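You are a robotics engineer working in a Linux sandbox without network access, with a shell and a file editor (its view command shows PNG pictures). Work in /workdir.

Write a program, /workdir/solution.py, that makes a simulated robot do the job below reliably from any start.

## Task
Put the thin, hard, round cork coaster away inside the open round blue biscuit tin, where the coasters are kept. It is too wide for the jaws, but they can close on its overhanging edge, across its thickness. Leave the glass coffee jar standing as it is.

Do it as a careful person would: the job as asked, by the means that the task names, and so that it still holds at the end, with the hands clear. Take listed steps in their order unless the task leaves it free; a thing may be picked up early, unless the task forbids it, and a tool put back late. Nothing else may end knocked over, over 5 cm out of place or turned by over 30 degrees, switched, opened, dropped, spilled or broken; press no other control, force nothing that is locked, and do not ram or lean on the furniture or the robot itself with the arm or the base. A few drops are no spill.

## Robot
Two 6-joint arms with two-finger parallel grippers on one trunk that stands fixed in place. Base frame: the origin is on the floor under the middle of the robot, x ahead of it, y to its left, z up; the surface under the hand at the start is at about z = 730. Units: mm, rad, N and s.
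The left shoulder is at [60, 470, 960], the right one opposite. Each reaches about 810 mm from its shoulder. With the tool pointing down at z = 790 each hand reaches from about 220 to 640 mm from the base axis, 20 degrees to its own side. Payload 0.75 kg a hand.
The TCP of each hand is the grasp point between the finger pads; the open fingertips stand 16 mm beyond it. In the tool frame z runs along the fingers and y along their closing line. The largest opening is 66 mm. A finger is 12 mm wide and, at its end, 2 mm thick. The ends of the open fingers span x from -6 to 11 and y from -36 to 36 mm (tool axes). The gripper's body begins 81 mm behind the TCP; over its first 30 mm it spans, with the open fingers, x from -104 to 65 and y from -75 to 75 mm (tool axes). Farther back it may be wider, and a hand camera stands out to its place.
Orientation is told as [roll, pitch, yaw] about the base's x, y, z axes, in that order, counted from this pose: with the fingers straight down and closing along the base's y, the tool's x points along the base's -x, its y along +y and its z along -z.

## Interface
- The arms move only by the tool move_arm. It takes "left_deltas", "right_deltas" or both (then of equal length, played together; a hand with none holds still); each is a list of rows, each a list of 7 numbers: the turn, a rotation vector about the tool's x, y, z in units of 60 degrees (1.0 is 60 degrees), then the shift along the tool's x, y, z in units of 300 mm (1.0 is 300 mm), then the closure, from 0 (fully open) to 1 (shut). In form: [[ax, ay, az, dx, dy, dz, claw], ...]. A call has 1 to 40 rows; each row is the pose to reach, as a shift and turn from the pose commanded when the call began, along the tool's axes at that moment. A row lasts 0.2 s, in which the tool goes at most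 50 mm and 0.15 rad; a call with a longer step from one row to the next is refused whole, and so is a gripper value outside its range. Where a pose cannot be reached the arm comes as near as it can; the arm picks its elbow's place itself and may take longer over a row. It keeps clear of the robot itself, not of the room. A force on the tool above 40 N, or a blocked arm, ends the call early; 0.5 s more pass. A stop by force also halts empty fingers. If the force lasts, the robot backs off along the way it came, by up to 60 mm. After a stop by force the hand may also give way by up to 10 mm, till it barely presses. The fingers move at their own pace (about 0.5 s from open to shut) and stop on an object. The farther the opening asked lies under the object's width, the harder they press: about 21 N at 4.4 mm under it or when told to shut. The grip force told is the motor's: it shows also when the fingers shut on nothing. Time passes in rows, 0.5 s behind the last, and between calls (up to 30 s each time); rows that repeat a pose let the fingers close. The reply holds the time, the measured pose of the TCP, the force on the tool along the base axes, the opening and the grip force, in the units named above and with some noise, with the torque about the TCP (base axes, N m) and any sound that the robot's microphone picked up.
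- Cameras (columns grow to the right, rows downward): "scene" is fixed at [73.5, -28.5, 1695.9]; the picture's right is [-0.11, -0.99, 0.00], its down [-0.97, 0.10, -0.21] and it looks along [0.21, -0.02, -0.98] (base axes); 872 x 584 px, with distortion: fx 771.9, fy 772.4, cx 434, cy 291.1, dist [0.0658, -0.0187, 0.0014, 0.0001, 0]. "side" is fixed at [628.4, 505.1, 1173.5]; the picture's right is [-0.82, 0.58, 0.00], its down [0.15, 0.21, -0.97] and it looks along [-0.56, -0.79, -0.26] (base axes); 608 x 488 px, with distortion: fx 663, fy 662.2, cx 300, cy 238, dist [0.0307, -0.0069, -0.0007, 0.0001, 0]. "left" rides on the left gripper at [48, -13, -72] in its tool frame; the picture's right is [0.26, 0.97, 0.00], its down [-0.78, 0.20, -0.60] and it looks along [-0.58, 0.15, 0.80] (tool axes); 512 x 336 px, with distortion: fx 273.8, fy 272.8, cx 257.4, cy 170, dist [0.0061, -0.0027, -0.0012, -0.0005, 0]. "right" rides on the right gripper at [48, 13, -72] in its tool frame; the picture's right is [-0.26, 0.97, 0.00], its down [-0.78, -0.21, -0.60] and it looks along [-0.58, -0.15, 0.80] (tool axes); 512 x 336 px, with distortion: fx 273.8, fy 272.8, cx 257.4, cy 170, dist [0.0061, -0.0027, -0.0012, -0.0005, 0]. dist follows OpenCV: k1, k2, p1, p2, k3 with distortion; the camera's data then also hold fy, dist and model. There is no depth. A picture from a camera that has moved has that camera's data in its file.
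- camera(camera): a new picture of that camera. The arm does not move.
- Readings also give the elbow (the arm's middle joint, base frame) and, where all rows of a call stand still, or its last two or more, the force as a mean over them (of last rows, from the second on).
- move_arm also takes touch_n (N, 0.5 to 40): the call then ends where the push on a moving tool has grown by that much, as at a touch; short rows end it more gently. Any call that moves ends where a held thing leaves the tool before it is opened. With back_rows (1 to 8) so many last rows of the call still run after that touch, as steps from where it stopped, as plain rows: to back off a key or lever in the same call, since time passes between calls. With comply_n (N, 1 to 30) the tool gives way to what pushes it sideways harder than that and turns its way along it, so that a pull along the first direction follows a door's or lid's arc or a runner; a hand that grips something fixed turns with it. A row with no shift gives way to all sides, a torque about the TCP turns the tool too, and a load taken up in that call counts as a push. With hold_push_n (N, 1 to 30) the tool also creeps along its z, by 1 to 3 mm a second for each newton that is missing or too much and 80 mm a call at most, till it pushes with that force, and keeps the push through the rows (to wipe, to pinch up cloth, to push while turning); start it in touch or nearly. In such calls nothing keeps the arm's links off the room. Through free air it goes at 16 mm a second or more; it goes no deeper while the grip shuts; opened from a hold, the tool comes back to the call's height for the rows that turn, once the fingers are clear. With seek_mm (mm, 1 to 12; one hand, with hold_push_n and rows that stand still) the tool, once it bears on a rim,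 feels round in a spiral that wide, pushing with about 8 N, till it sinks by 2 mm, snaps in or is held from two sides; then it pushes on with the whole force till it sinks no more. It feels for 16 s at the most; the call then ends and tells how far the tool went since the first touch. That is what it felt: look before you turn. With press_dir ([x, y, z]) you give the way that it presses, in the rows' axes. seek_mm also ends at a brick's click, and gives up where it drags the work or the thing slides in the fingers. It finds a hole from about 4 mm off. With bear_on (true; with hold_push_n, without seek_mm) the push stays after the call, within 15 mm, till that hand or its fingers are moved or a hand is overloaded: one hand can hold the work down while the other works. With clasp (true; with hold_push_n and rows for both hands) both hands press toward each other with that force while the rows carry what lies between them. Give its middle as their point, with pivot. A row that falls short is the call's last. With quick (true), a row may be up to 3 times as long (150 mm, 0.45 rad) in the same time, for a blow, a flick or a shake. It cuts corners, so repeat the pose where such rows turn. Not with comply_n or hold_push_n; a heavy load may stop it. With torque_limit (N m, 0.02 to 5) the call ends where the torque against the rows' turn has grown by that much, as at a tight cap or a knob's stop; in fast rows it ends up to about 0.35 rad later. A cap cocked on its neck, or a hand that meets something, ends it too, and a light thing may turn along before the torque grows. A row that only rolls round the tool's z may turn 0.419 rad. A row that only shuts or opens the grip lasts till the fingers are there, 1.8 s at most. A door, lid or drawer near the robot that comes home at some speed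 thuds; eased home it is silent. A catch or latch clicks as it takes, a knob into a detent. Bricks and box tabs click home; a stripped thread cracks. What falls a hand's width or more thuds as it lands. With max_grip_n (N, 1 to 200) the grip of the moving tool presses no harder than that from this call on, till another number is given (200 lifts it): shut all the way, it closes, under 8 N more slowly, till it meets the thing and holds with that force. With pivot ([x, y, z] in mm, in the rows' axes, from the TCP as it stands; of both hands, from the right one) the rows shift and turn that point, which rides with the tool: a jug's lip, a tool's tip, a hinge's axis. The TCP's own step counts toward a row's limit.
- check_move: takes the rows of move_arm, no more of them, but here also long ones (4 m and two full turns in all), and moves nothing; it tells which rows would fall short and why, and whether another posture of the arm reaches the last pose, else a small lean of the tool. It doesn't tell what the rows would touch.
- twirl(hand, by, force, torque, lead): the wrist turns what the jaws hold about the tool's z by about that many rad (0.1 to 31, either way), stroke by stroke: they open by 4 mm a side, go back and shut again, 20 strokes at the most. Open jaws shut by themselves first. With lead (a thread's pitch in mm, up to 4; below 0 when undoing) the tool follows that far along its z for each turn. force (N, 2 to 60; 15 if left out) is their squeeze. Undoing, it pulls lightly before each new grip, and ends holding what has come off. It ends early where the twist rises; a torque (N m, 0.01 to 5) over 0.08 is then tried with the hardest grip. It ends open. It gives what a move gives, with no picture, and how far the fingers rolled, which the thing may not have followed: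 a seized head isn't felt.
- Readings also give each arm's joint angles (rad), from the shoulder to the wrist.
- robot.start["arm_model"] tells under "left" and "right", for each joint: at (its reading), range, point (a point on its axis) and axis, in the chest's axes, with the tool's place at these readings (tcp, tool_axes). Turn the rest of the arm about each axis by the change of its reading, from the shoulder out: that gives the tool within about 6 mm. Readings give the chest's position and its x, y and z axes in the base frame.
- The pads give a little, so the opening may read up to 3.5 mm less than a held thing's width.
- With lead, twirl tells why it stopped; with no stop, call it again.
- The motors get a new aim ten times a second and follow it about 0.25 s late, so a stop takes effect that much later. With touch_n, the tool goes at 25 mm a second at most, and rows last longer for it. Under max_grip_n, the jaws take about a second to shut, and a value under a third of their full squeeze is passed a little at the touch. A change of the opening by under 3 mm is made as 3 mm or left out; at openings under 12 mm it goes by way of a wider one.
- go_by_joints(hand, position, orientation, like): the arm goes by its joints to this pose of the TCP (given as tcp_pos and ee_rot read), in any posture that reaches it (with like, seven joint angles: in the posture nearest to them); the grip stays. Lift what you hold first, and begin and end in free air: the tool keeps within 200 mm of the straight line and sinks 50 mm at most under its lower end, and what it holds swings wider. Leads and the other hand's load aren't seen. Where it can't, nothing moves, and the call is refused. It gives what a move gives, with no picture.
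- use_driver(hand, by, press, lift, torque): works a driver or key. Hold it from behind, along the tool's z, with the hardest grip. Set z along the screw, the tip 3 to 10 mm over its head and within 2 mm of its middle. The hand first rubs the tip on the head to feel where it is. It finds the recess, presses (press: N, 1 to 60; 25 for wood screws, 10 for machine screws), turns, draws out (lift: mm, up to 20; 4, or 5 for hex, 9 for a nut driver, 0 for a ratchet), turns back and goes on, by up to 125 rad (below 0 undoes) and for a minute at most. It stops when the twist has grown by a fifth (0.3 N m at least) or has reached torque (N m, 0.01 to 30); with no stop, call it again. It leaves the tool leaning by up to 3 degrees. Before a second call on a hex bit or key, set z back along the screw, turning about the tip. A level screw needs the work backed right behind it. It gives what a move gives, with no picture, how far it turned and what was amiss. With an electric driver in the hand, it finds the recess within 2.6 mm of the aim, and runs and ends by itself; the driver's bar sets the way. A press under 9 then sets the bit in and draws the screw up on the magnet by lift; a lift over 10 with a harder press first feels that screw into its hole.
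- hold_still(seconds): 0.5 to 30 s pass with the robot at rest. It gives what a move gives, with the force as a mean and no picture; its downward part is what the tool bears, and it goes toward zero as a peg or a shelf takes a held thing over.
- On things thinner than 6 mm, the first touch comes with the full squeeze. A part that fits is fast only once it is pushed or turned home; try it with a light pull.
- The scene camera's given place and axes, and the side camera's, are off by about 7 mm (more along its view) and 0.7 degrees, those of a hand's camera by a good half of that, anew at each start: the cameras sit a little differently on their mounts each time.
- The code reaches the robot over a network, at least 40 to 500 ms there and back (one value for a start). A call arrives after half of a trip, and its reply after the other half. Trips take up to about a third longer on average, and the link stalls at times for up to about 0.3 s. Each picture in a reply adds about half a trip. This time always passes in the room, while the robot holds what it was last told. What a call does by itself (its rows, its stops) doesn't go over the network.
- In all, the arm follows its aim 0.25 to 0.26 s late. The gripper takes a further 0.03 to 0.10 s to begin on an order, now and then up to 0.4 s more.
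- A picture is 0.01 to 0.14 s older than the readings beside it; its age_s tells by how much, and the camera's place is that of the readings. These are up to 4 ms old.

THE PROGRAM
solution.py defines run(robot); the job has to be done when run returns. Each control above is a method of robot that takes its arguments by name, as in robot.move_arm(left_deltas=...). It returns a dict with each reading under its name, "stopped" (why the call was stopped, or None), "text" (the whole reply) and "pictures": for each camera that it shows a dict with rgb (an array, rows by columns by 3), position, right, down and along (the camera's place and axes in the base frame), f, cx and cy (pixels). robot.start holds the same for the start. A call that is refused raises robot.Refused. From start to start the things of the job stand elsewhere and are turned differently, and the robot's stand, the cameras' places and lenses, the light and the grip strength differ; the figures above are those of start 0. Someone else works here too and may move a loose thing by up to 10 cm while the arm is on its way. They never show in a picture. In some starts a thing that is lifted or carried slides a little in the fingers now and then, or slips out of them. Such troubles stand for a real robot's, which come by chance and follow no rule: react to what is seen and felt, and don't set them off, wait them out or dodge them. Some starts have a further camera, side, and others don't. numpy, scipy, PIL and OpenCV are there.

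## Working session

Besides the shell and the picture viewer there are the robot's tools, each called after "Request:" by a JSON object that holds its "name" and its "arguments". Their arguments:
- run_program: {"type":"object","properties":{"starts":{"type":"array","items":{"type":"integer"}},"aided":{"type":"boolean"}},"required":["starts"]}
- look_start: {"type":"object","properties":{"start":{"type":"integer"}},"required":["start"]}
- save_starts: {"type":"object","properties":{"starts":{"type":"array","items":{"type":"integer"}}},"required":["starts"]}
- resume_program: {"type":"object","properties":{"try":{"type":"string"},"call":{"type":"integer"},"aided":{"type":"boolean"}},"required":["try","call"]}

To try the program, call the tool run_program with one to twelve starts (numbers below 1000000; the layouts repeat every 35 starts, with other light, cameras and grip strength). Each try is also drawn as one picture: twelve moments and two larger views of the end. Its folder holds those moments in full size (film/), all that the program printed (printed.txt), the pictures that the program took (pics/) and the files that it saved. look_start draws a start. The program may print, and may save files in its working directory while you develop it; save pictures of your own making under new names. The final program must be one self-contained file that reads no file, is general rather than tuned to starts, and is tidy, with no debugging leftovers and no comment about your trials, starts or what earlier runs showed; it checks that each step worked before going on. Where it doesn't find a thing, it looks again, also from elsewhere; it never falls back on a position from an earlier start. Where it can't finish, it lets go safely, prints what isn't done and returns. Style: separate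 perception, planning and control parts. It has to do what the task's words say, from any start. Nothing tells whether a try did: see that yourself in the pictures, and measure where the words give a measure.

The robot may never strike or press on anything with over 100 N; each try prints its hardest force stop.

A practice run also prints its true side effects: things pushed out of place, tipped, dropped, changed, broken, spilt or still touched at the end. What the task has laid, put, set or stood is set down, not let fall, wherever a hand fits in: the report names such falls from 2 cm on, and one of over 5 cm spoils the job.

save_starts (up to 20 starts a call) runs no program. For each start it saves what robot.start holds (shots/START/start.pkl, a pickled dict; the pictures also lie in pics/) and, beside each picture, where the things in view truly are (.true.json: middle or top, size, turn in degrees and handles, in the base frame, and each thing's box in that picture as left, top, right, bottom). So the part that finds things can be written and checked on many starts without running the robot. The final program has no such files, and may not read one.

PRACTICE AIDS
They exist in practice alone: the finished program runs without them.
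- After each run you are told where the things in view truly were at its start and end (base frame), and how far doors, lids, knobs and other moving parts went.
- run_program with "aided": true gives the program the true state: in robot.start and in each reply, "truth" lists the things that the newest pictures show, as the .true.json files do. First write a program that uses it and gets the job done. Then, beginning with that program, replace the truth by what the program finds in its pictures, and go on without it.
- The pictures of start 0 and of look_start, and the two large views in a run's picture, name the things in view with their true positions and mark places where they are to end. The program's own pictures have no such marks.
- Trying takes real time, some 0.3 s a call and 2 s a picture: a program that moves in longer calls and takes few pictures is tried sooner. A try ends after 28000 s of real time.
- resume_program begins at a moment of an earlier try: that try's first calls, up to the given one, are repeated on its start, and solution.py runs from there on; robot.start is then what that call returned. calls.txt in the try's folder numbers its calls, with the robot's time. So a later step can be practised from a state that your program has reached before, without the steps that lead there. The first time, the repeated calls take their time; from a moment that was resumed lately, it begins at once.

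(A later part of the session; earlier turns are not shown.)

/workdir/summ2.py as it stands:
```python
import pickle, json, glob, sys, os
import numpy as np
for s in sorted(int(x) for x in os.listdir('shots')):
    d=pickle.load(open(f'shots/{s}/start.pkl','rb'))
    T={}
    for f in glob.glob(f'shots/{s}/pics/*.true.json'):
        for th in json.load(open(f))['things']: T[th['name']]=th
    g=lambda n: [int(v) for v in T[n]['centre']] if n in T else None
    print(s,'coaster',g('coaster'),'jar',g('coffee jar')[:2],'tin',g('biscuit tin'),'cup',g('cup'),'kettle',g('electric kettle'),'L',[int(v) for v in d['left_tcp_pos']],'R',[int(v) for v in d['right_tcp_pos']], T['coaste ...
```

View /workdir/viz/m5.png

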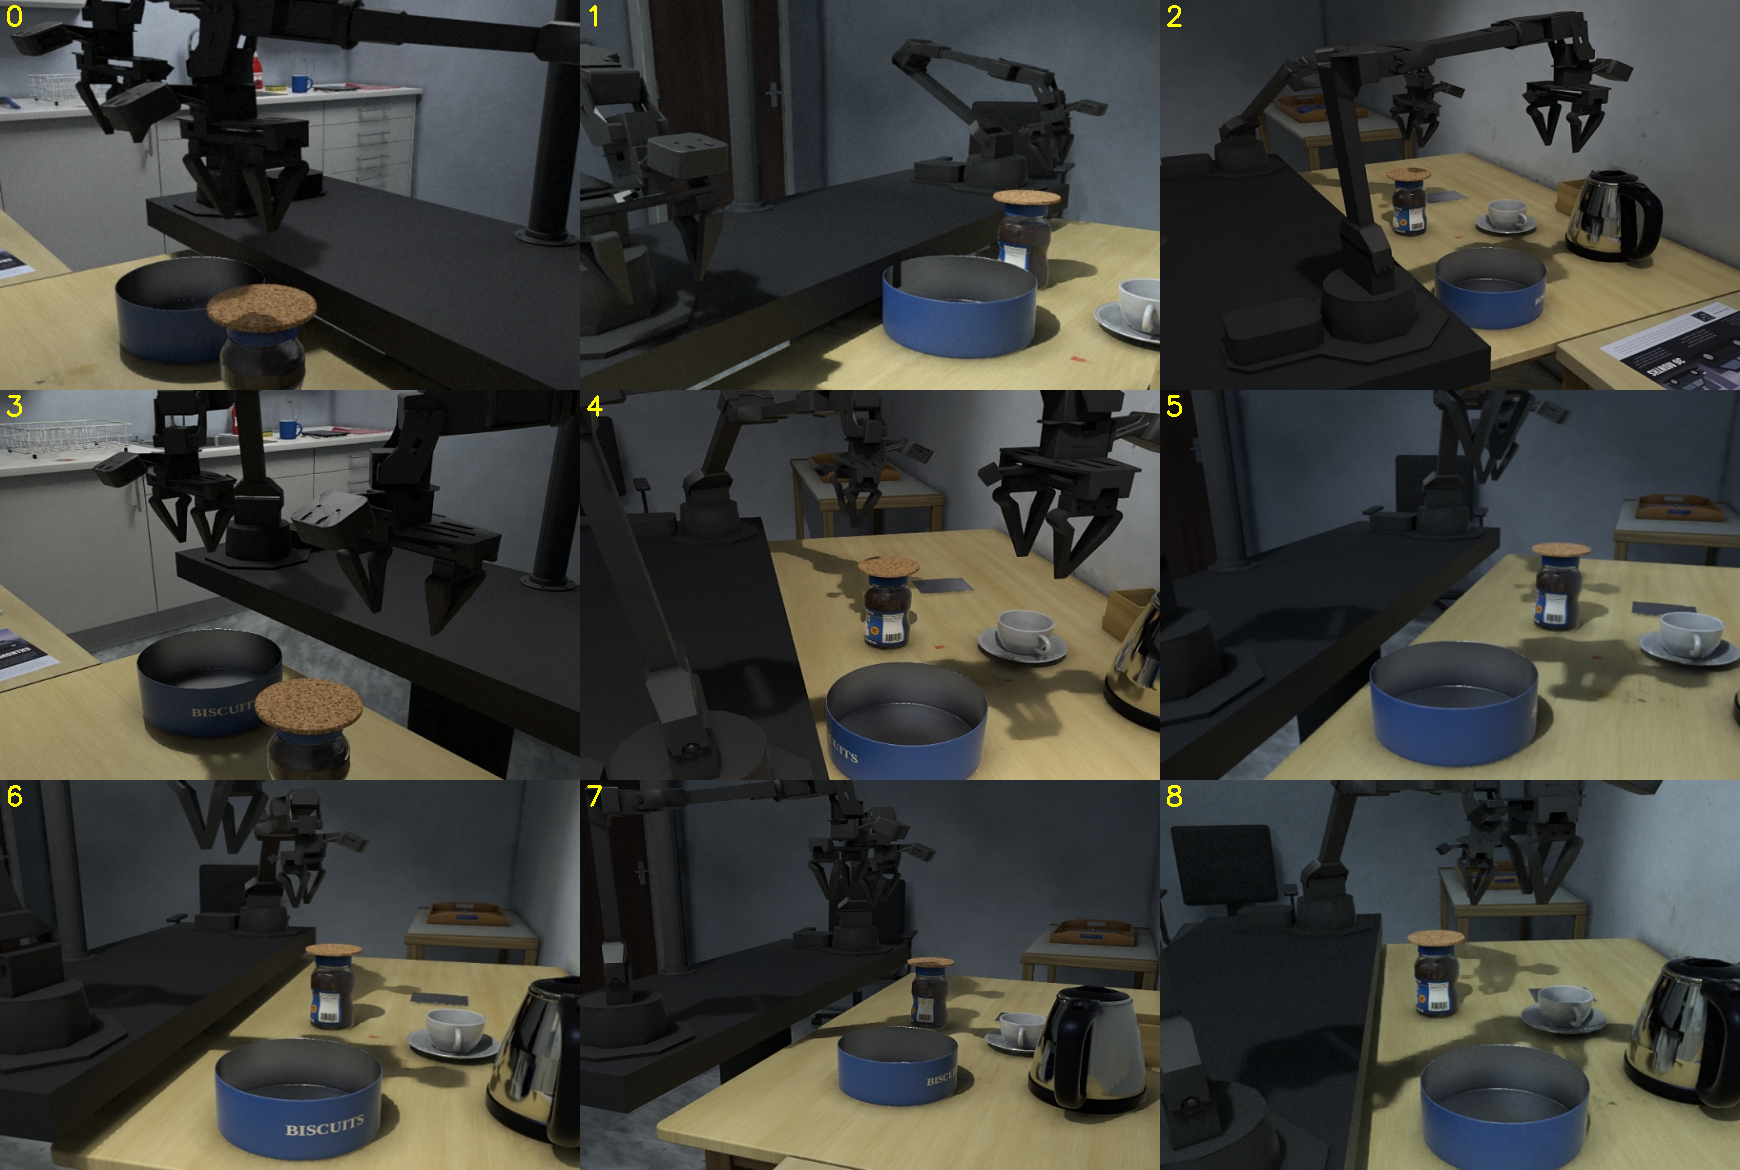

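```bash
cd /workdir; sed -i "s/g('coffee jar')\[:2\]/g('coffee jar')/; s/T\['coaster'\]\['size'\],T\['biscuit tin'\]\['size'\]/T.get('coaster',{}).get('size'),T.get('biscuit tin',{}).get('size')/" summ2.py; python3 summ2.py | tail -13
```

```text
22 coaster [316, 80, 899] jar [316, 80, 811] tin [377, -240, 772] cup [530, -17, 767] kettle None L [282, 65, 1075] R [304, -181, 1116] [100.0, 100.0, 6.0] [196.0, 196.0, 85.0] True
23 coaster [400, -45, 899] jar None tin [345, -380, 772] cup None kettle None L [396, 470, 1036] R [257, -401, 1094] [100.0, 100.0, 6.0] [196.0, 196.0, 85.0] True
24 coaster [400, -24, 899] jar [400, -24, 811] tin [339, -246, 772] cup [614, -121, 767] kettle None L [352, 34, 1004] R [348, -328, 1106] [100.0, 100.0, 6.0] [196.0, 196.0, 85.0] True
25 coaster [350, -55, 899] jar [350, -55, 811] tin [428, -399, 772] cup None kettle None L [395, 469, 1036] R [289, -336, 1116] [100.0, 100.0, 6.0] [196.0, 196.0, 85.0] True
26 coaster [350, 78, 899] jar [350, 78, 811] tin [428, -314, 772] cup [564, -19, 767] kettle None L [290, 8, 1051] R [397, -361, 1098] [100.0, 100.0, 6.0] [196.0, 196.0, 85.0] True
27 coaster [350, -67, 899] jar [350, -67, 811] tin [306, -371, 772] cup [564, -164, 767] kettle None L [288, -15, 1003] R [253, -378, 1044] [100.0, 100.0, 6.0] [196.0, 196.0, 85.0] True
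28 coaster [243, 130, 899] jar [243, 130, 811] tin [333, -147, 772] cup [457, 33, 767] kettle [578, -190, 831] L [278, 81, 1063] R [315, -161, 1060] [100.0, 100.0, 6.0] [196.0, 196.0, 85.0] True
29 coaster [350, 14, 899] jar [350, 14, 811] tin [339, -317, 772] cup [564, -83, 767] kettle None L [353, 18, 1003] R [318, -321, 1094] [100.0, 100.0, 6.0] [196.0, 196.0, 85.0] True
30 coaster [278, 80, 899] jar [278, 80, 811] tin [311, -255, 772] cup [492, -17, 767] kettle [613, -240, 831] L [351, 41, 1005] R [374, -325, 1058] [100.0, 100.0, 6.0] [196.0, 196.0, 85.0] True
31 coaster [350, 80, 899] jar [350, 80, 811] tin [282, -241, 772] cup [564, -17, 767] kettle [685, -240, 831] L [348, 63, 1004] R [394, -327, 1031] [100.0, 100.0, 6.0] [196.0, 196.0, 85.0] True
32 coaster [350, 40, 899] jar [350, 40, 811] tin [429, -359, 772] cup [564, -57, 767] kettle None L [289, 15, 1055] R [371, -443, 1132] [100.0, 100.0, 6.0] [196.0, 196.0, 85.0] True
33 coaster [257, 180, 899] jar [257, 180, 811] tin [294, -145, 772] cup [471, 83, 767] kettle [592, -140, 831] L [326, 137, 1006] R [322, -144, 1005] [100.0, 100.0, 6.0] [196.0, 196.0, 85.0] True
34 coaster [201, 134, 910] jar [208, 130, 822] tin [301, -197, 772] cup [414, 33, 767] kettle [535, -190, 831] L [336, 109, 1005] R [368, -197, 1006] [100.0, 100.0, 6.0] [196.0, 196.0, 85.0] True
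```

View /workdir/viz/m3.png

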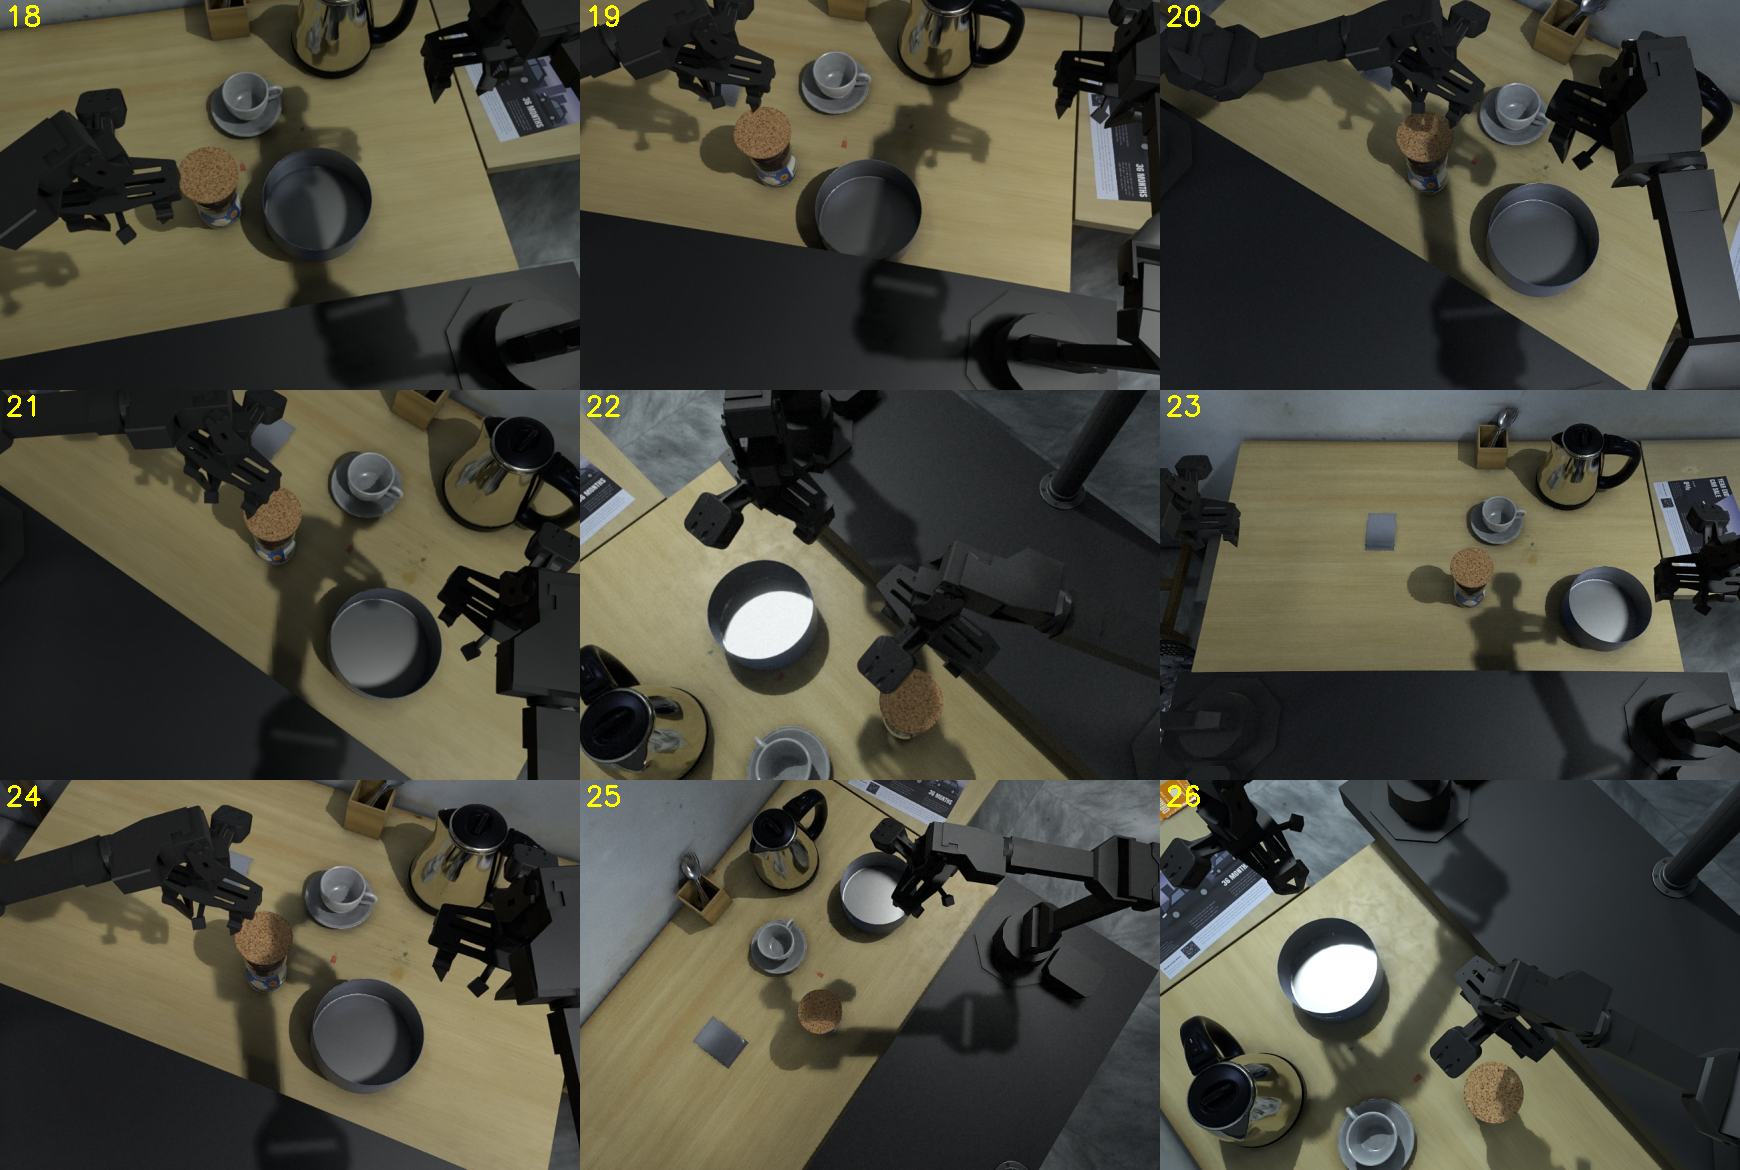

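```bash
cd /workdir; python3 -c "
import json
for th in json.load(open('shots/34/pics/000_scene.true.json'))['things']:
    print(th)
"; python3 - <<'EOF'
import cv2, numpy as np
a=cv2.imread('/workdir/shots/34/pics/000_scene.png'); b=cv2.imread('/workdir/shots/34/pics/000_side.png')
b=cv2.resize(b,(int(b.shape[1]*584/b.shape[0]),584))
g=lambda x: (255*(x/255.)**0.7).astype(np.uint8)
cv2.imwrite('/workdir/viz/s34.png',g(np.hstack([a,b])))
EOF
```

```text
{'name': 'coaster', 'centre': [201.0, 134.0, 910.0], 'size': [100.0, 100.0, 6.0], 'yaw': -93.0, 'tilt': 2, 'foot_top_z': [905.0, 915.0], 'box': [269, 276, 344, 350]}
{'name': 'biscuit tin', 'centre': [301.0, -197.0, 772.0], 'size': [196.0, 196.0, 85.0], 'yaw': 166.0, 'tilt': 0, 'foot_top_z': [730.0, 815.0], 'box': [409, 105, 534, 237]}
{'name': 'lid', 'centre': [205.0, 129.0, 894.0], 'size': [66.0, 65.0, 26.0], 'yaw': -90.0, 'tilt': 2, 'foot_top_z': [880.0, 909.0]}
{'name': 'kettle switch', 'centre': [526.0, -246.0, 929.0], 'handles': [[525.0, -256.0, 933.0]], 'moves': 'turns', 'axis': [0.99, -0.15, 0.0], 'pivot': [529.0, -229.0, 927.0], 'now': -0.0, 'shut_open': [0.0, 14.0]}
{'name': 'kettle lid', 'centre': [540.0, -155.0, 924.0], 'handles': [[540.0, -156.0, 935.0]], 'moves': 'turns', 'axis': [0.99, -0.15, 0.0], 'pivot': [532.0, -208.0, 925.0], 'now': -0.0, 'shut_open': [0.0, 82.0], 'box': [328, -2, 404, 49]}
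{'name': 'coffee jar', 'centre': [208.0, 130.0, 822.0], 'size': [80.0, 80.0, 163.0], 'yaw': -90.0, 'tilt': 2, 'foot_top_z': [739.0, 906.0], 'box': [337, 304, 351, 334]}
{'name': 'cup', 'centre': [414.0, 33.0, 767.0], 'size': [122.0, 92.0, 64.0], 'yaw': -86.0, 'tilt': 0, 'foot_top_z': [735.0, 800.0], 'box': [274, 158, 346, 217]}
{'name': 'saucer', 'centre': [413.0, 50.0, 741.0], 'size': [146.0, 146.0, 22.0], 'yaw': -90.0, 'tilt': 0, 'foot_top_z': [730.0, 752.0], 'box': [265, 155, 353, 239]}
{'name': 'electric kettle', 'centre': [535.0, -190.0, 831.0], 'size': [247.0, 174.0, 203.0], 'yaw': -99.0, 'tilt': 0, 'foot_top_z': [730.0, 933.0], 'handles': [[519.0, -298.0, 845.0]], 'box': [312, -2, 459, 130]}
{'name': 'silver sachet', 'centre': [537.0, 198.0, 733.0], 'corners': [[595.0, 157.0, 732.0], [596.0, 237.0, 732.0], [479.0, 239.0, 733.0], [478.0, 159.0, 732.0]], 'top_z': 737.0}
{'name': 'matt spoon', 'centre': [648.0, 48.0, 805.0], 'size': [175.0, 39.0, 18.0], 'yaw': -35.0, 'tilt': 48, 'foot_top_z': [733.0, 877.0], 'handles': [[635.0, 58.0, 787.0]], 'box': [212, 8, 239, 89]}
{'name': 'matt spoon', 'centre': [651.0, 55.0, 802.0], 'size': [175.0, 39.0, 18.0], 'yaw': -41.0, 'tilt': 46, 'foot_top_z': [731.0, 872.0], 'handles': [[638.0, 66.0, 785.0]], 'box': [212, 26, 235, 91]}
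{'name': 'wooden cutlery holder', 'centre': [639.0, 60.0, 776.0], 'size': [84.0, 84.0, 92.0], 'yaw': -91.0, 'tilt': 0, 'foot_top_z': [730.0, 822.0], 'box': [189, 42, 275, 119]}
{'name': 'matt fork', 'centre': [656.0, 46.0, 806.0], 'size': [182.0, 25.0, 20.0], 'yaw': -51.0, 'tilt': 42, 'foot_top_z': [737.0, 875.0], 'handles': [[645.0, 59.0, 786.0]], 'box': [225, 1, 244, 62]}
```

View /workdir/viz/s34.png

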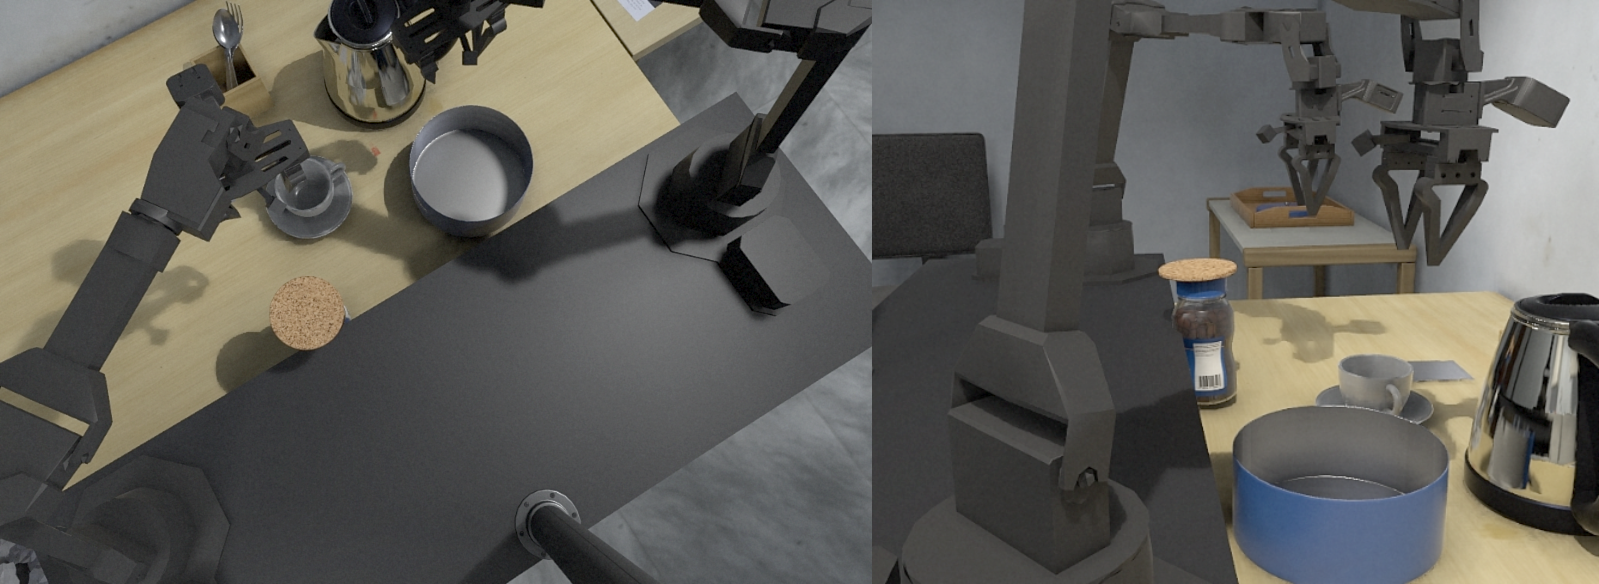

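```bash
cd /workdir; mkdir -p dev; cat > dev/util.py <<'EOF'
import pickle, json, glob, numpy as np, cv2
def load(s):
    d=pickle.load(open(f'/workdir/shots/{s}/start.pkl','rb'))
    T={}
    for f in glob.glob(f'/workdir/shots/{s}/pics/*.true.json'):
        for th in json.load(open(f))['things']: T[th['name']]=th
    return d,T
def Rc(p): return np.array([p['right'],p['down'],p['along']],float)
def proj(p,X):
    X=np.atleast_2d(np.array(X,float))
    c=(X-np.array(p['position']))@Rc(p).T
    x=c[:,0]/c[:,2]; y=c[:,1]/c[:,2]
    k1,k2,p1,p2,k3=p['dist']; r2=x*x+y*y
    rad=1+k1*r2+k2*r2*r2+k3*r2**3
    xd=x*rad+2*p1*x*y+p2*(r2+2*x*x); yd=y*rad+p1*(r2+2*y*y)+2*p2*x*y
    return np.stack([p['f']*xd+p['cx'],p['fy']*yd+p['cy']],1)
def ray(p,uv):
    K=np.array([[p['f'],0,p['cx']],[0,p['fy'],p['cy']],[0,0,1.]])
    n=cv2.undistortPoints(np.array(uv,float).reshape(-1,1,2),K,np.array(p['dist'],float)).reshape(-1,2)
    d=np.c_[n,np.ones(len(n))]@Rc(p)
    return d/np.linalg.norm(d,axis=1,keepdims=True)
def circ(c,r,n=90):
    a=np.linspace(0,2*np.pi,n)
    return np.array(c,float)+r*np.c_[np.cos(a),np.sin(a),0*a]
def draw(im,uv,col,k=1):
    uv=uv[np.all(np.abs(uv)<3000,1)]
    for u,v in uv: cv2.circle(im,(int(round((u+.5)*k-.5)),int(round((v+.5)*k-.5))),1,col,-1)
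def gam(im,g=0.7): return (255*(im/255.)**g).astype(np.uint8)
def grid(ims,n):
    ims=list(ims)
    while len(ims)%n: ims.append(np.zeros_like(ims[0]))
    return np.vstack([np.hstack(ims[i:i+n]) for i in range(0,len(ims),n)])
EOF
cat > dev/ov.py <<'EOF'
from util import *
ims=[]
for s,c in [(0,'left'),(2,'left'),(13,'left'),(15,'left'),(20,'left'),(21,'left'),(3,'right'),(9,'right'),(7,'right'),(25,'right'),(26,'right'),(32,'right')]:
    d,T=load(s); p=d['pictures'][c]; im=gam(p['rgb'][:,:,::-1].copy())
    cc=T['coaster']['centre']; t=T['biscuit tin']['centre']
    draw(im,proj(p,circ([cc[0],cc[1],902],50)),(0,255,0))
    draw(im,proj(p,circ([t[0],t[1],815],98)),(0,0,255))
    cv2.putText(im,f'{s} {c}',(5,20),0,0.7,(0,255,255),2)
    ims.append(im)
cv2.imwrite('../viz/ov.png',grid(ims,3))
EOF
cd dev; python3 ov.py
```

```text
(no output)
```

View /workdir/viz/ov.png

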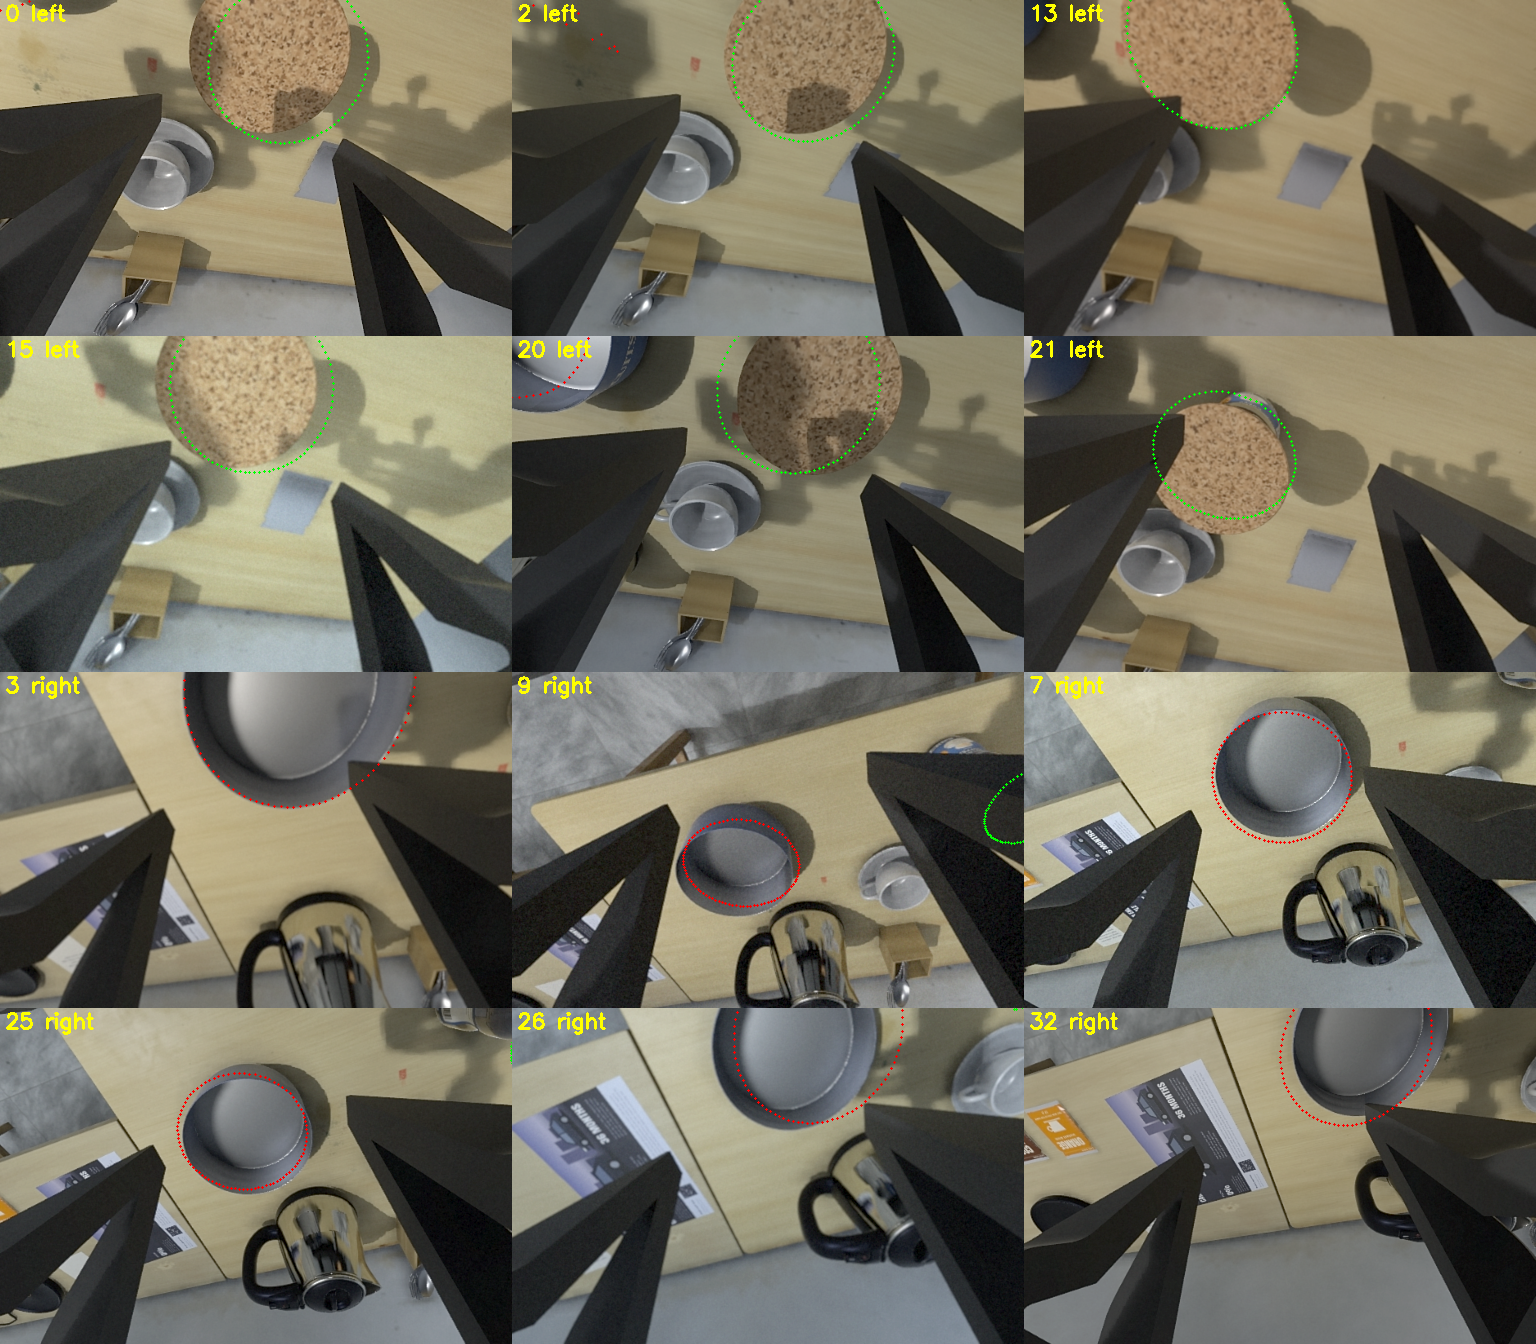

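```bash
cd /workdir/dev; cat > cm.py <<'EOF'
from util import *
from scipy.spatial.transform import Rotation as Rot
R0=np.diag([-1.,1,-1])
for s in range(35):
    d,T=load(s); p=d['pictures']['right']
    R=Rot.from_euler('xyz',d['right_ee_rot']).as_matrix()@R0
    c=R.T@(np.array(p['position'])-d['right_tcp_pos'])
    print(s,np.round(c,1),np.round(R.T@p['right'],3),np.round(R.T@p['along'],3),p['f'],p['cx'],p['cy'],p['rgb'].shape, d['right_width'])
EOF
python3 cm.py
```

```text
0 [ 48.7  13.4 -72.2] [-0.255  0.967  0.002] [-0.576 -0.153  0.803] 273.8 257.4 170.0 (336, 512, 3) 65.9
1 [ 48.6  12.  -72.3] [-0.255  0.967 -0.001] [-0.578 -0.151  0.802] 273.8 257.4 170.0 (336, 512, 3) 66.1
2 [ 47.5  13.  -72. ] [-0.258  0.966  0.002] [-0.578 -0.156  0.801] 273.8 257.4 170.0 (336, 512, 3) 66.0
3 [ 48.8  12.6 -72.1] [-0.257  0.967 -0.001] [-0.577 -0.153  0.802] 273.8 257.4 170.0 (336, 512, 3) 66.0
4 [ 47.5  12.6 -72. ] [-0.254  0.967 -0.002] [-0.578 -0.15   0.802] 273.8 257.4 170.0 (336, 512, 3) 66.0
5 [ 48.8  12.5 -72.1] [-0.255  0.967  0.   ] [-0.578 -0.152  0.802] 273.8 257.4 170.0 (336, 512, 3) 65.9
6 [ 44.   12.4 -66.6] [-0.257  0.966  0.   ] [-0.578 -0.154  0.802] 273.8 257.4 170.0 (336, 512, 3) 65.9
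7 [ 48.6  13.5 -72.3] [-0.257  0.966 -0.   ] [-0.575 -0.153  0.804] 273.8 257.4 170.0 (336, 512, 3) 65.9
8 [ 48.7  12.8 -72.1] [-0.255  0.967 -0.001] [-0.578 -0.151  0.802] 273.8 257.4 170.0 (336, 512, 3) 66.0
9 [ 47.7  13.  -71.8] [-0.257  0.966  0.001] [-0.577 -0.154  0.802] 273.8 257.4 170.0 (336, 512, 3) 66.0
10 [ 48.7  12.6 -72.3] [-0.257  0.966  0.   ] [-0.577 -0.154  0.802] 273.8 257.4 170.0 (336, 512, 3) 65.9
11 [ 47.9  12.  -72.3] [-0.258  0.966 -0.002] [-0.578 -0.153  0.802] 273.8 257.4 170.0 (336, 512, 3) 65.9
12 [ 48.9  13.1 -71.8] [-0.255  0.967 -0.   ] [-0.576 -0.152  0.803] 273.8 257.4 170.0 (336, 512, 3) 66.1
13 [ 47.7  12.5 -72.1] [-0.257  0.967  0.001] [-0.576 -0.154  0.803] 273.8 257.4 170.0 (336, 512, 3) 66.1
14 [ 48.8  12.8 -72.1] [-0.255  0.967 -0.   ] [-0.576 -0.151  0.803] 273.8 257.4 170.0 (336, 512, 3) 66.0
15 [ 47.9  12.1 -72. ] [-0.257  0.966 -0.001] [-0.577 -0.153  0.802] 273.8 257.4 170.0 (336, 512, 3) 66.0
16 [ 47.8  13.4 -72.2] [-0.256  0.967  0.002] [-0.578 -0.154  0.801] 273.8 257.4 170.0 (336, 512, 3) 65.9
17 [ 47.6  12.8 -72. ] [-0.258  0.966  0.001] [-0.575 -0.155  0.803] 273.8 257.4 170.0 (336, 512, 3) 66.0
18 [ 47.7  12.2 -72. ] [-0.257  0.966  0.   ] [-0.575 -0.153  0.803] 273.8 257.4 170.0 (336, 512, 3) 66.0
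19 [ 50.7  13.  -69.8] [-0.258  0.966  0.   ] [-0.576 -0.154  0.803] 273.8 257.4 170.0 (336, 512, 3) 66.0
20 [ 47.9  12.  -72.3] [-0.255  0.967  0.001] [-0.577 -0.153  0.802] 273.8 257.4 170.0 (336, 512, 3) 65.9
21 [ 47.5  13.2 -72. ] [-0.254  0.967  0.002] [-0.578 -0.153  0.802] 273.8 257.4 170.0 (336, 512, 3) 66.0
22 [ 48.5  13.5 -72.3] [-0.255  0.967 -0.001] [-0.577 -0.152  0.802] 273.8 257.4 170.0 (336, 512, 3) 65.9
23 [ 49.3  13.2 -72. ] [-0.258  0.966  0.001] [-0.579 -0.156  0.801] 273.8 257.4 170.0 (336, 512, 3) 65.9
24 [ 49.1  13.5 -72.3] [-0.257  0.967 -0.001] [-0.577 -0.152  0.802] 273.8 257.4 170.0 (336, 512, 3) 66.1
25 [ 48.8  13.1 -72.2] [-0.258  0.966  0.   ] [-0.576 -0.154  0.803] 273.8 257.4 170.0 (336, 512, 3) 66.1
26 [ 47.9  12.2 -72.1] [-0.257  0.966 -0.001] [-0.578 -0.153  0.801] 273.8 257.4 170.0 (336, 512, 3) 66.0
27 [ 48.   13.2 -71.7] [-0.257  0.966  0.001] [-0.577 -0.154  0.802] 273.8 257.4 170.0 (336, 512, 3) 66.0
28 [ 47.8  12.1 -72.3] [-0.258  0.966  0.   ] [-0.576 -0.154  0.802] 273.8 257.4 170.0 (336, 512, 3) 66.1
29 [ 48.   11.9 -70.7] [-0.254  0.967 -0.001] [-0.577 -0.151  0.803] 273.8 257.4 170.0 (336, 512, 3) 66.0
30 [ 48.8  12.1 -72. ] [-0.254  0.967 -0.001] [-0.578 -0.151  0.802] 273.8 257.4 170.0 (336, 512, 3) 66.0
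31 [ 48.2  12.1 -72.1] [-0.256  0.967  0.   ] [-0.577 -0.153  0.802] 273.8 257.4 170.0 (336, 512, 3) 65.9
32 [ 48.9  13.  -72.1] [-0.257  0.966 -0.001] [-0.574 -0.152  0.804] 273.8 257.4 170.0 (336, 512, 3) 65.9
33 [ 48.9  12.3 -72.4] [-0.255  0.967 -0.002] [-0.578 -0.15   0.802] 273.8 257.4 170.0 (336, 512, 3) 66.1
34 [ 47.7  12.6 -72.1] [-0.256  0.967 -0.002] [-0.577 -0.151  0.803] 273.8 257.4 170.0 (336, 512, 3) 66.0
```

```bash
cd /workdir; cat > dev/probe_lib.py <<'EOF'
import numpy as np, pickle
from scipy.spatial.transform import Rotation as Rot
R0=np.diag([-1.,1,-1])
def T_(R,p):
    T=np.eye(4); T[:3,:3]=R; T[:3,3]=p; return T
def pose(d,h): return T_(Rot.from_euler('xyz',d[h+'_ee_rot']).as_matrix()@R0,d[h+'_tcp_pos'])
def frame(p,az,dip):
    z=np.array([np.cos(az)*np.cos(dip),np.sin(az)*np.cos(dip),-np.sin(dip)])
    x=np.array([-np.sin(az),np.cos(az),0]); y=np.cross(z,x)
    return T_(np.c_[x,y,z],p)
def rpy(T): return Rot.from_matrix(T[:3,:3]@R0).as_euler('xyz').tolist()
def rows_to(A,B,claw,step=30,rot=0.1,hold=1):
    D=np.linalg.inv(A)@B; rv=Rot.from_matrix(D[:3,:3]).as_rotvec(); t=D[:3,3]
    n=int(max(1,np.ceil(np.linalg.norm(t)/step),np.ceil(np.linalg.norm(rv)/rot)))
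    r=[list(rv*k/n/(np.pi/3))+list(t*k/n/300)+[claw] for k in range(1,n+1)]
    return [[float(v) for v in x] for x in r+[r[-1]]*hold]
EOF
cat dev/probe_lib.py > solution.py; cat >> solution.py <<'EOF'
LOG=[]
def rec(tag,d):
    LOG.append((tag,d)); print('---',tag); print(d['text']); print('pics',list(d.get('pictures',{})), 'keys',[k for k in d if k not in('text','pictures')] if len(LOG)<3 else '')
    return d
def run(robot):
    s=robot.start
    tr={t['name']:t for t in s['truth']} if isinstance(s['truth'],list) else s['truth']
    print(s['truth'])
    c=np.array(tr['coaster']['centre'])
    try:
        L=pose(s,'left'); L2=L.copy(); L2[:3,3]=[330,400,1080]
        Lu=L.copy(); Lu[2,3]=1080
        d=rec('lup',robot.move_arm(left_deltas=rows_to(L,Lu,0)))
        d=rec('laway',robot.move_arm(left_deltas=rows_to(Lu,L2,0,step=45)))
        az=np.arctan2(c[1]+470,c[0]-60); u=np.array([np.cos(az),np.sin(az),0])
        A=frame(c-u*170+[0,0,150],az,np.radians(25))
        d=rec('gbj',robot.go_by_joints(hand='right',position=A[:3,3].tolist(),orientation=rpy(A)))
        print('cmd',A[:3,3],rpy(A))
        for cam in('right','side','scene'): rec('A '+cam,robot.camera(camera=cam))
        B=frame(c-u*130+[0,0,40],az,0)
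        d=rec('B',robot.move_arm(right_deltas=rows_to(A,B,0))); print('cmd',B[:3,3],rpy(B))
        for cam in('right','side','scene'): rec('B '+cam,robot.camera(camera=cam))
        for claw in (0.25,0.5,0.75,1.0,0.5):
            d=rec(f'claw{claw}',robot.move_arm(right_deltas=[[0,0,0,0,0,0,claw]]*2))
            for cam in('right','side'): rec(f'claw{claw} '+cam,robot.camera(camera=cam))
        C=frame(c-u*100+[0,0,15],az,0)
        d=rec('C',robot.move_arm(right_deltas=rows_to(B,C,0.5,step=15))); print('cmd',C[:3,3],rpy(C))
        for cam in('right','side','scene'): rec('C '+cam,robot.camera(camera=cam))
        D=frame(c-u*100+[0,0,-20],az,0)
        print(robot.check_move(right_deltas=rows_to(C,D,0.5))['text'])
    finally:
        pickle.dump(LOG,open('log.pkl','wb'))
EOF
```

```text
(no output)
```

Request:
{"name": "run_program", "arguments": {"starts": [7], "aided": true}}

```text
start 7: the program ran to its end; ended at 26 s after 30 calls; force stops 0; side effects: none; picture: runs/003_start7/film.png
truly, at the start (base frame, mm): coaster middle [400.0, 76.0, 899.0], turned -90.0 degrees; biscuit tin middle [449.0, -282.0, 772.0], turned 73.0 degrees; lid middle [400.0, 76.0, 883.0], turned -90.0 degrees; coffee jar middle [400.0, 76.0, 811.0], turned -90.0 degrees; kettle switch middle [726.0, -300.0, 929.0], turned to -0.0 degrees (shut 0.0, open 14.0); cup middle [614.0, -21.0, 767.0], turned -86.0 degrees; kettle lid middle [740.0, -210.0, 924.0], turned to -0.0 degrees (shut 0.0, open 82.0)
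truly, at the end (base frame, mm): coaster middle [400.0, 76.0, 899.0], turned -90.0 degrees; biscuit tin middle [449.0, -282.0, 772.0], turned 73.0 degrees; lid middle [400.0, 76.0, 883.0], turned -90.0 degrees; coffee jar middle [400.0, 76.0, 811.0], turned -90.0 degrees; cup middle [614.0, -21.0, 767.0], turned -86.0 degrees; saucer middle [613.0, -4.0, 741.0], turned -90.0 degrees; silver sachet middle [587.0, 198.0, 733.0]; kettle lid middle [740.0, -210.0, 924.0], turned to -0.0 degrees (shut 0.0, open 82.0)
truly, parts that move: kettle switch turns from 0 (shut) to 14 (open) degrees: -0 at the start, -0 to -0 on the way, -0 at the end; kettle lid turns from 0 (shut) to 82 (open) degrees: -0 at the start, -0 to -0 on the way, -0 at the end
[329.5, -35.4, 933.3]
right_ee_rot: [1.555, 0.0, -0.555]
right_ft_force: [-3.2, -3.3, 6.7]
right_mean force: [-3.31, -3.46, 6.69]
right_moment: [-0.34, 0.2, -0.09]
right_width: 0.0
right_grasp_force: 19.9
right_joint angles: [1.014, 0.438, 0.0, 2.253, -0.002, -1.105, 1.571]
right_elbow: [156.0, -315.9, 1206.0]
right joints allow a turn about the tool's z of: [1.396, -4.538]
chest position: [0.0, -0.1, 960.0]
chest axes: [[1.0, 0.0, 0.0], [0.0, 1.0, 0.0], [0.0, 0.0, 1.0]]
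pics [] keys 
--- claw1.0 right
taken
pics ['right'] keys 
--- claw1.0 side
taken
pics ['side'] keys 
--- claw0.5
clock: 21.9
left_tcp_pos: [330.3, 400.7, 1077.9]
left_ee_rot: [-0.002, 0.019, 0.002]
left_ft_force: [6.5, -2.4, 1.1]
left_mean force: [5.64, -1.9, 1.11]
left_moment: [0.11, 0.08, 0.07]
left_width: 65.9
left_grasp_force: 0.1
left_joint angles: [0.246, -0.251, 0.0, 1.782, 0.007, 1.63, 0.248]
left_elbow: [42.9, 474.1, 1264.9]
right_tcp_pos: [329.7, -35.3, 933.3]
right_ee_rot: [1.557, 0.0, -0.555]
right_ft_force: [-3.3, -3.6, 5.2]
right_mean force: [-3.11, -3.59, 6.01]
right_moment: [-0.16, 0.15, -0.06]
right_width: 33.1
right_grasp_force: 0.1
right_joint angles: [1.014, 0.438, 0.0, 2.251, -0.002, -1.105, 1.571]
right_elbow: [156.0, -315.9, 1206.0]
right joints allow a turn about the tool's z of: [1.396, -4.538]
chest position: [0.0, -0.1, 960.0]
chest axes: [[1.0, 0.0, 0.0], [0.0, 1.0, 0.0], [0.0, 0.0, 1.0]]
pics [] keys 
--- claw0.5 right
taken
pics ['right'] keys 
--- claw0.5 side
taken
pics ['side'] keys 
--- C
clock: 24.4
left_tcp_pos: [330.2, 400.6, 1078.1]
left_ee_rot: [-0.002, 0.019, 0.002]
left_ft_force: [5.8, -1.7, 0.5]
left_moment: [0.05, 0.11, 0.03]
left_width: 65.9
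left_grasp_force: 0.0
left_joint angles: [0.246, -0.253, 0.0, 1.782, 0.007, 1.63, 0.248]
left_elbow: [42.9, 474.1, 1264.9]
right_tcp_pos: [344.9, -11.1, 908.3]
right_ee_rot: [1.555, 0.0, -0.555]
right_ft_force: [-6.3, -10.0, 8.3]
right_moment: [0.04, 0.01, -0.04]
right_width: 33.1
right_grasp_force: 0.2
right_joint angles: [1.016, 0.564, 0.0, 2.131, -0.002, -1.107, 1.571]
right_elbow: [171.1, -291.0, 1182.0]
right joints allow a turn about the tool's z of: [1.396, -4.538]
chest position: [0.0, -0.1, 960.0]
chest axes: [[1.0, 0.0, 0.0], [0.0, 1.0, 0.0], [0.0, 0.0, 1.0]]
pics [] keys 
cmd [347.13992701  -8.8870584  914.        ] [1.5707963267948966, 0.0, -0.5569513273826003]
--- C right
taken
pics ['right'] keys 
--- C side
taken
pics ['side'] keys 
--- C scene
taken
pics ['scene'] keys 
every row is in reach
```

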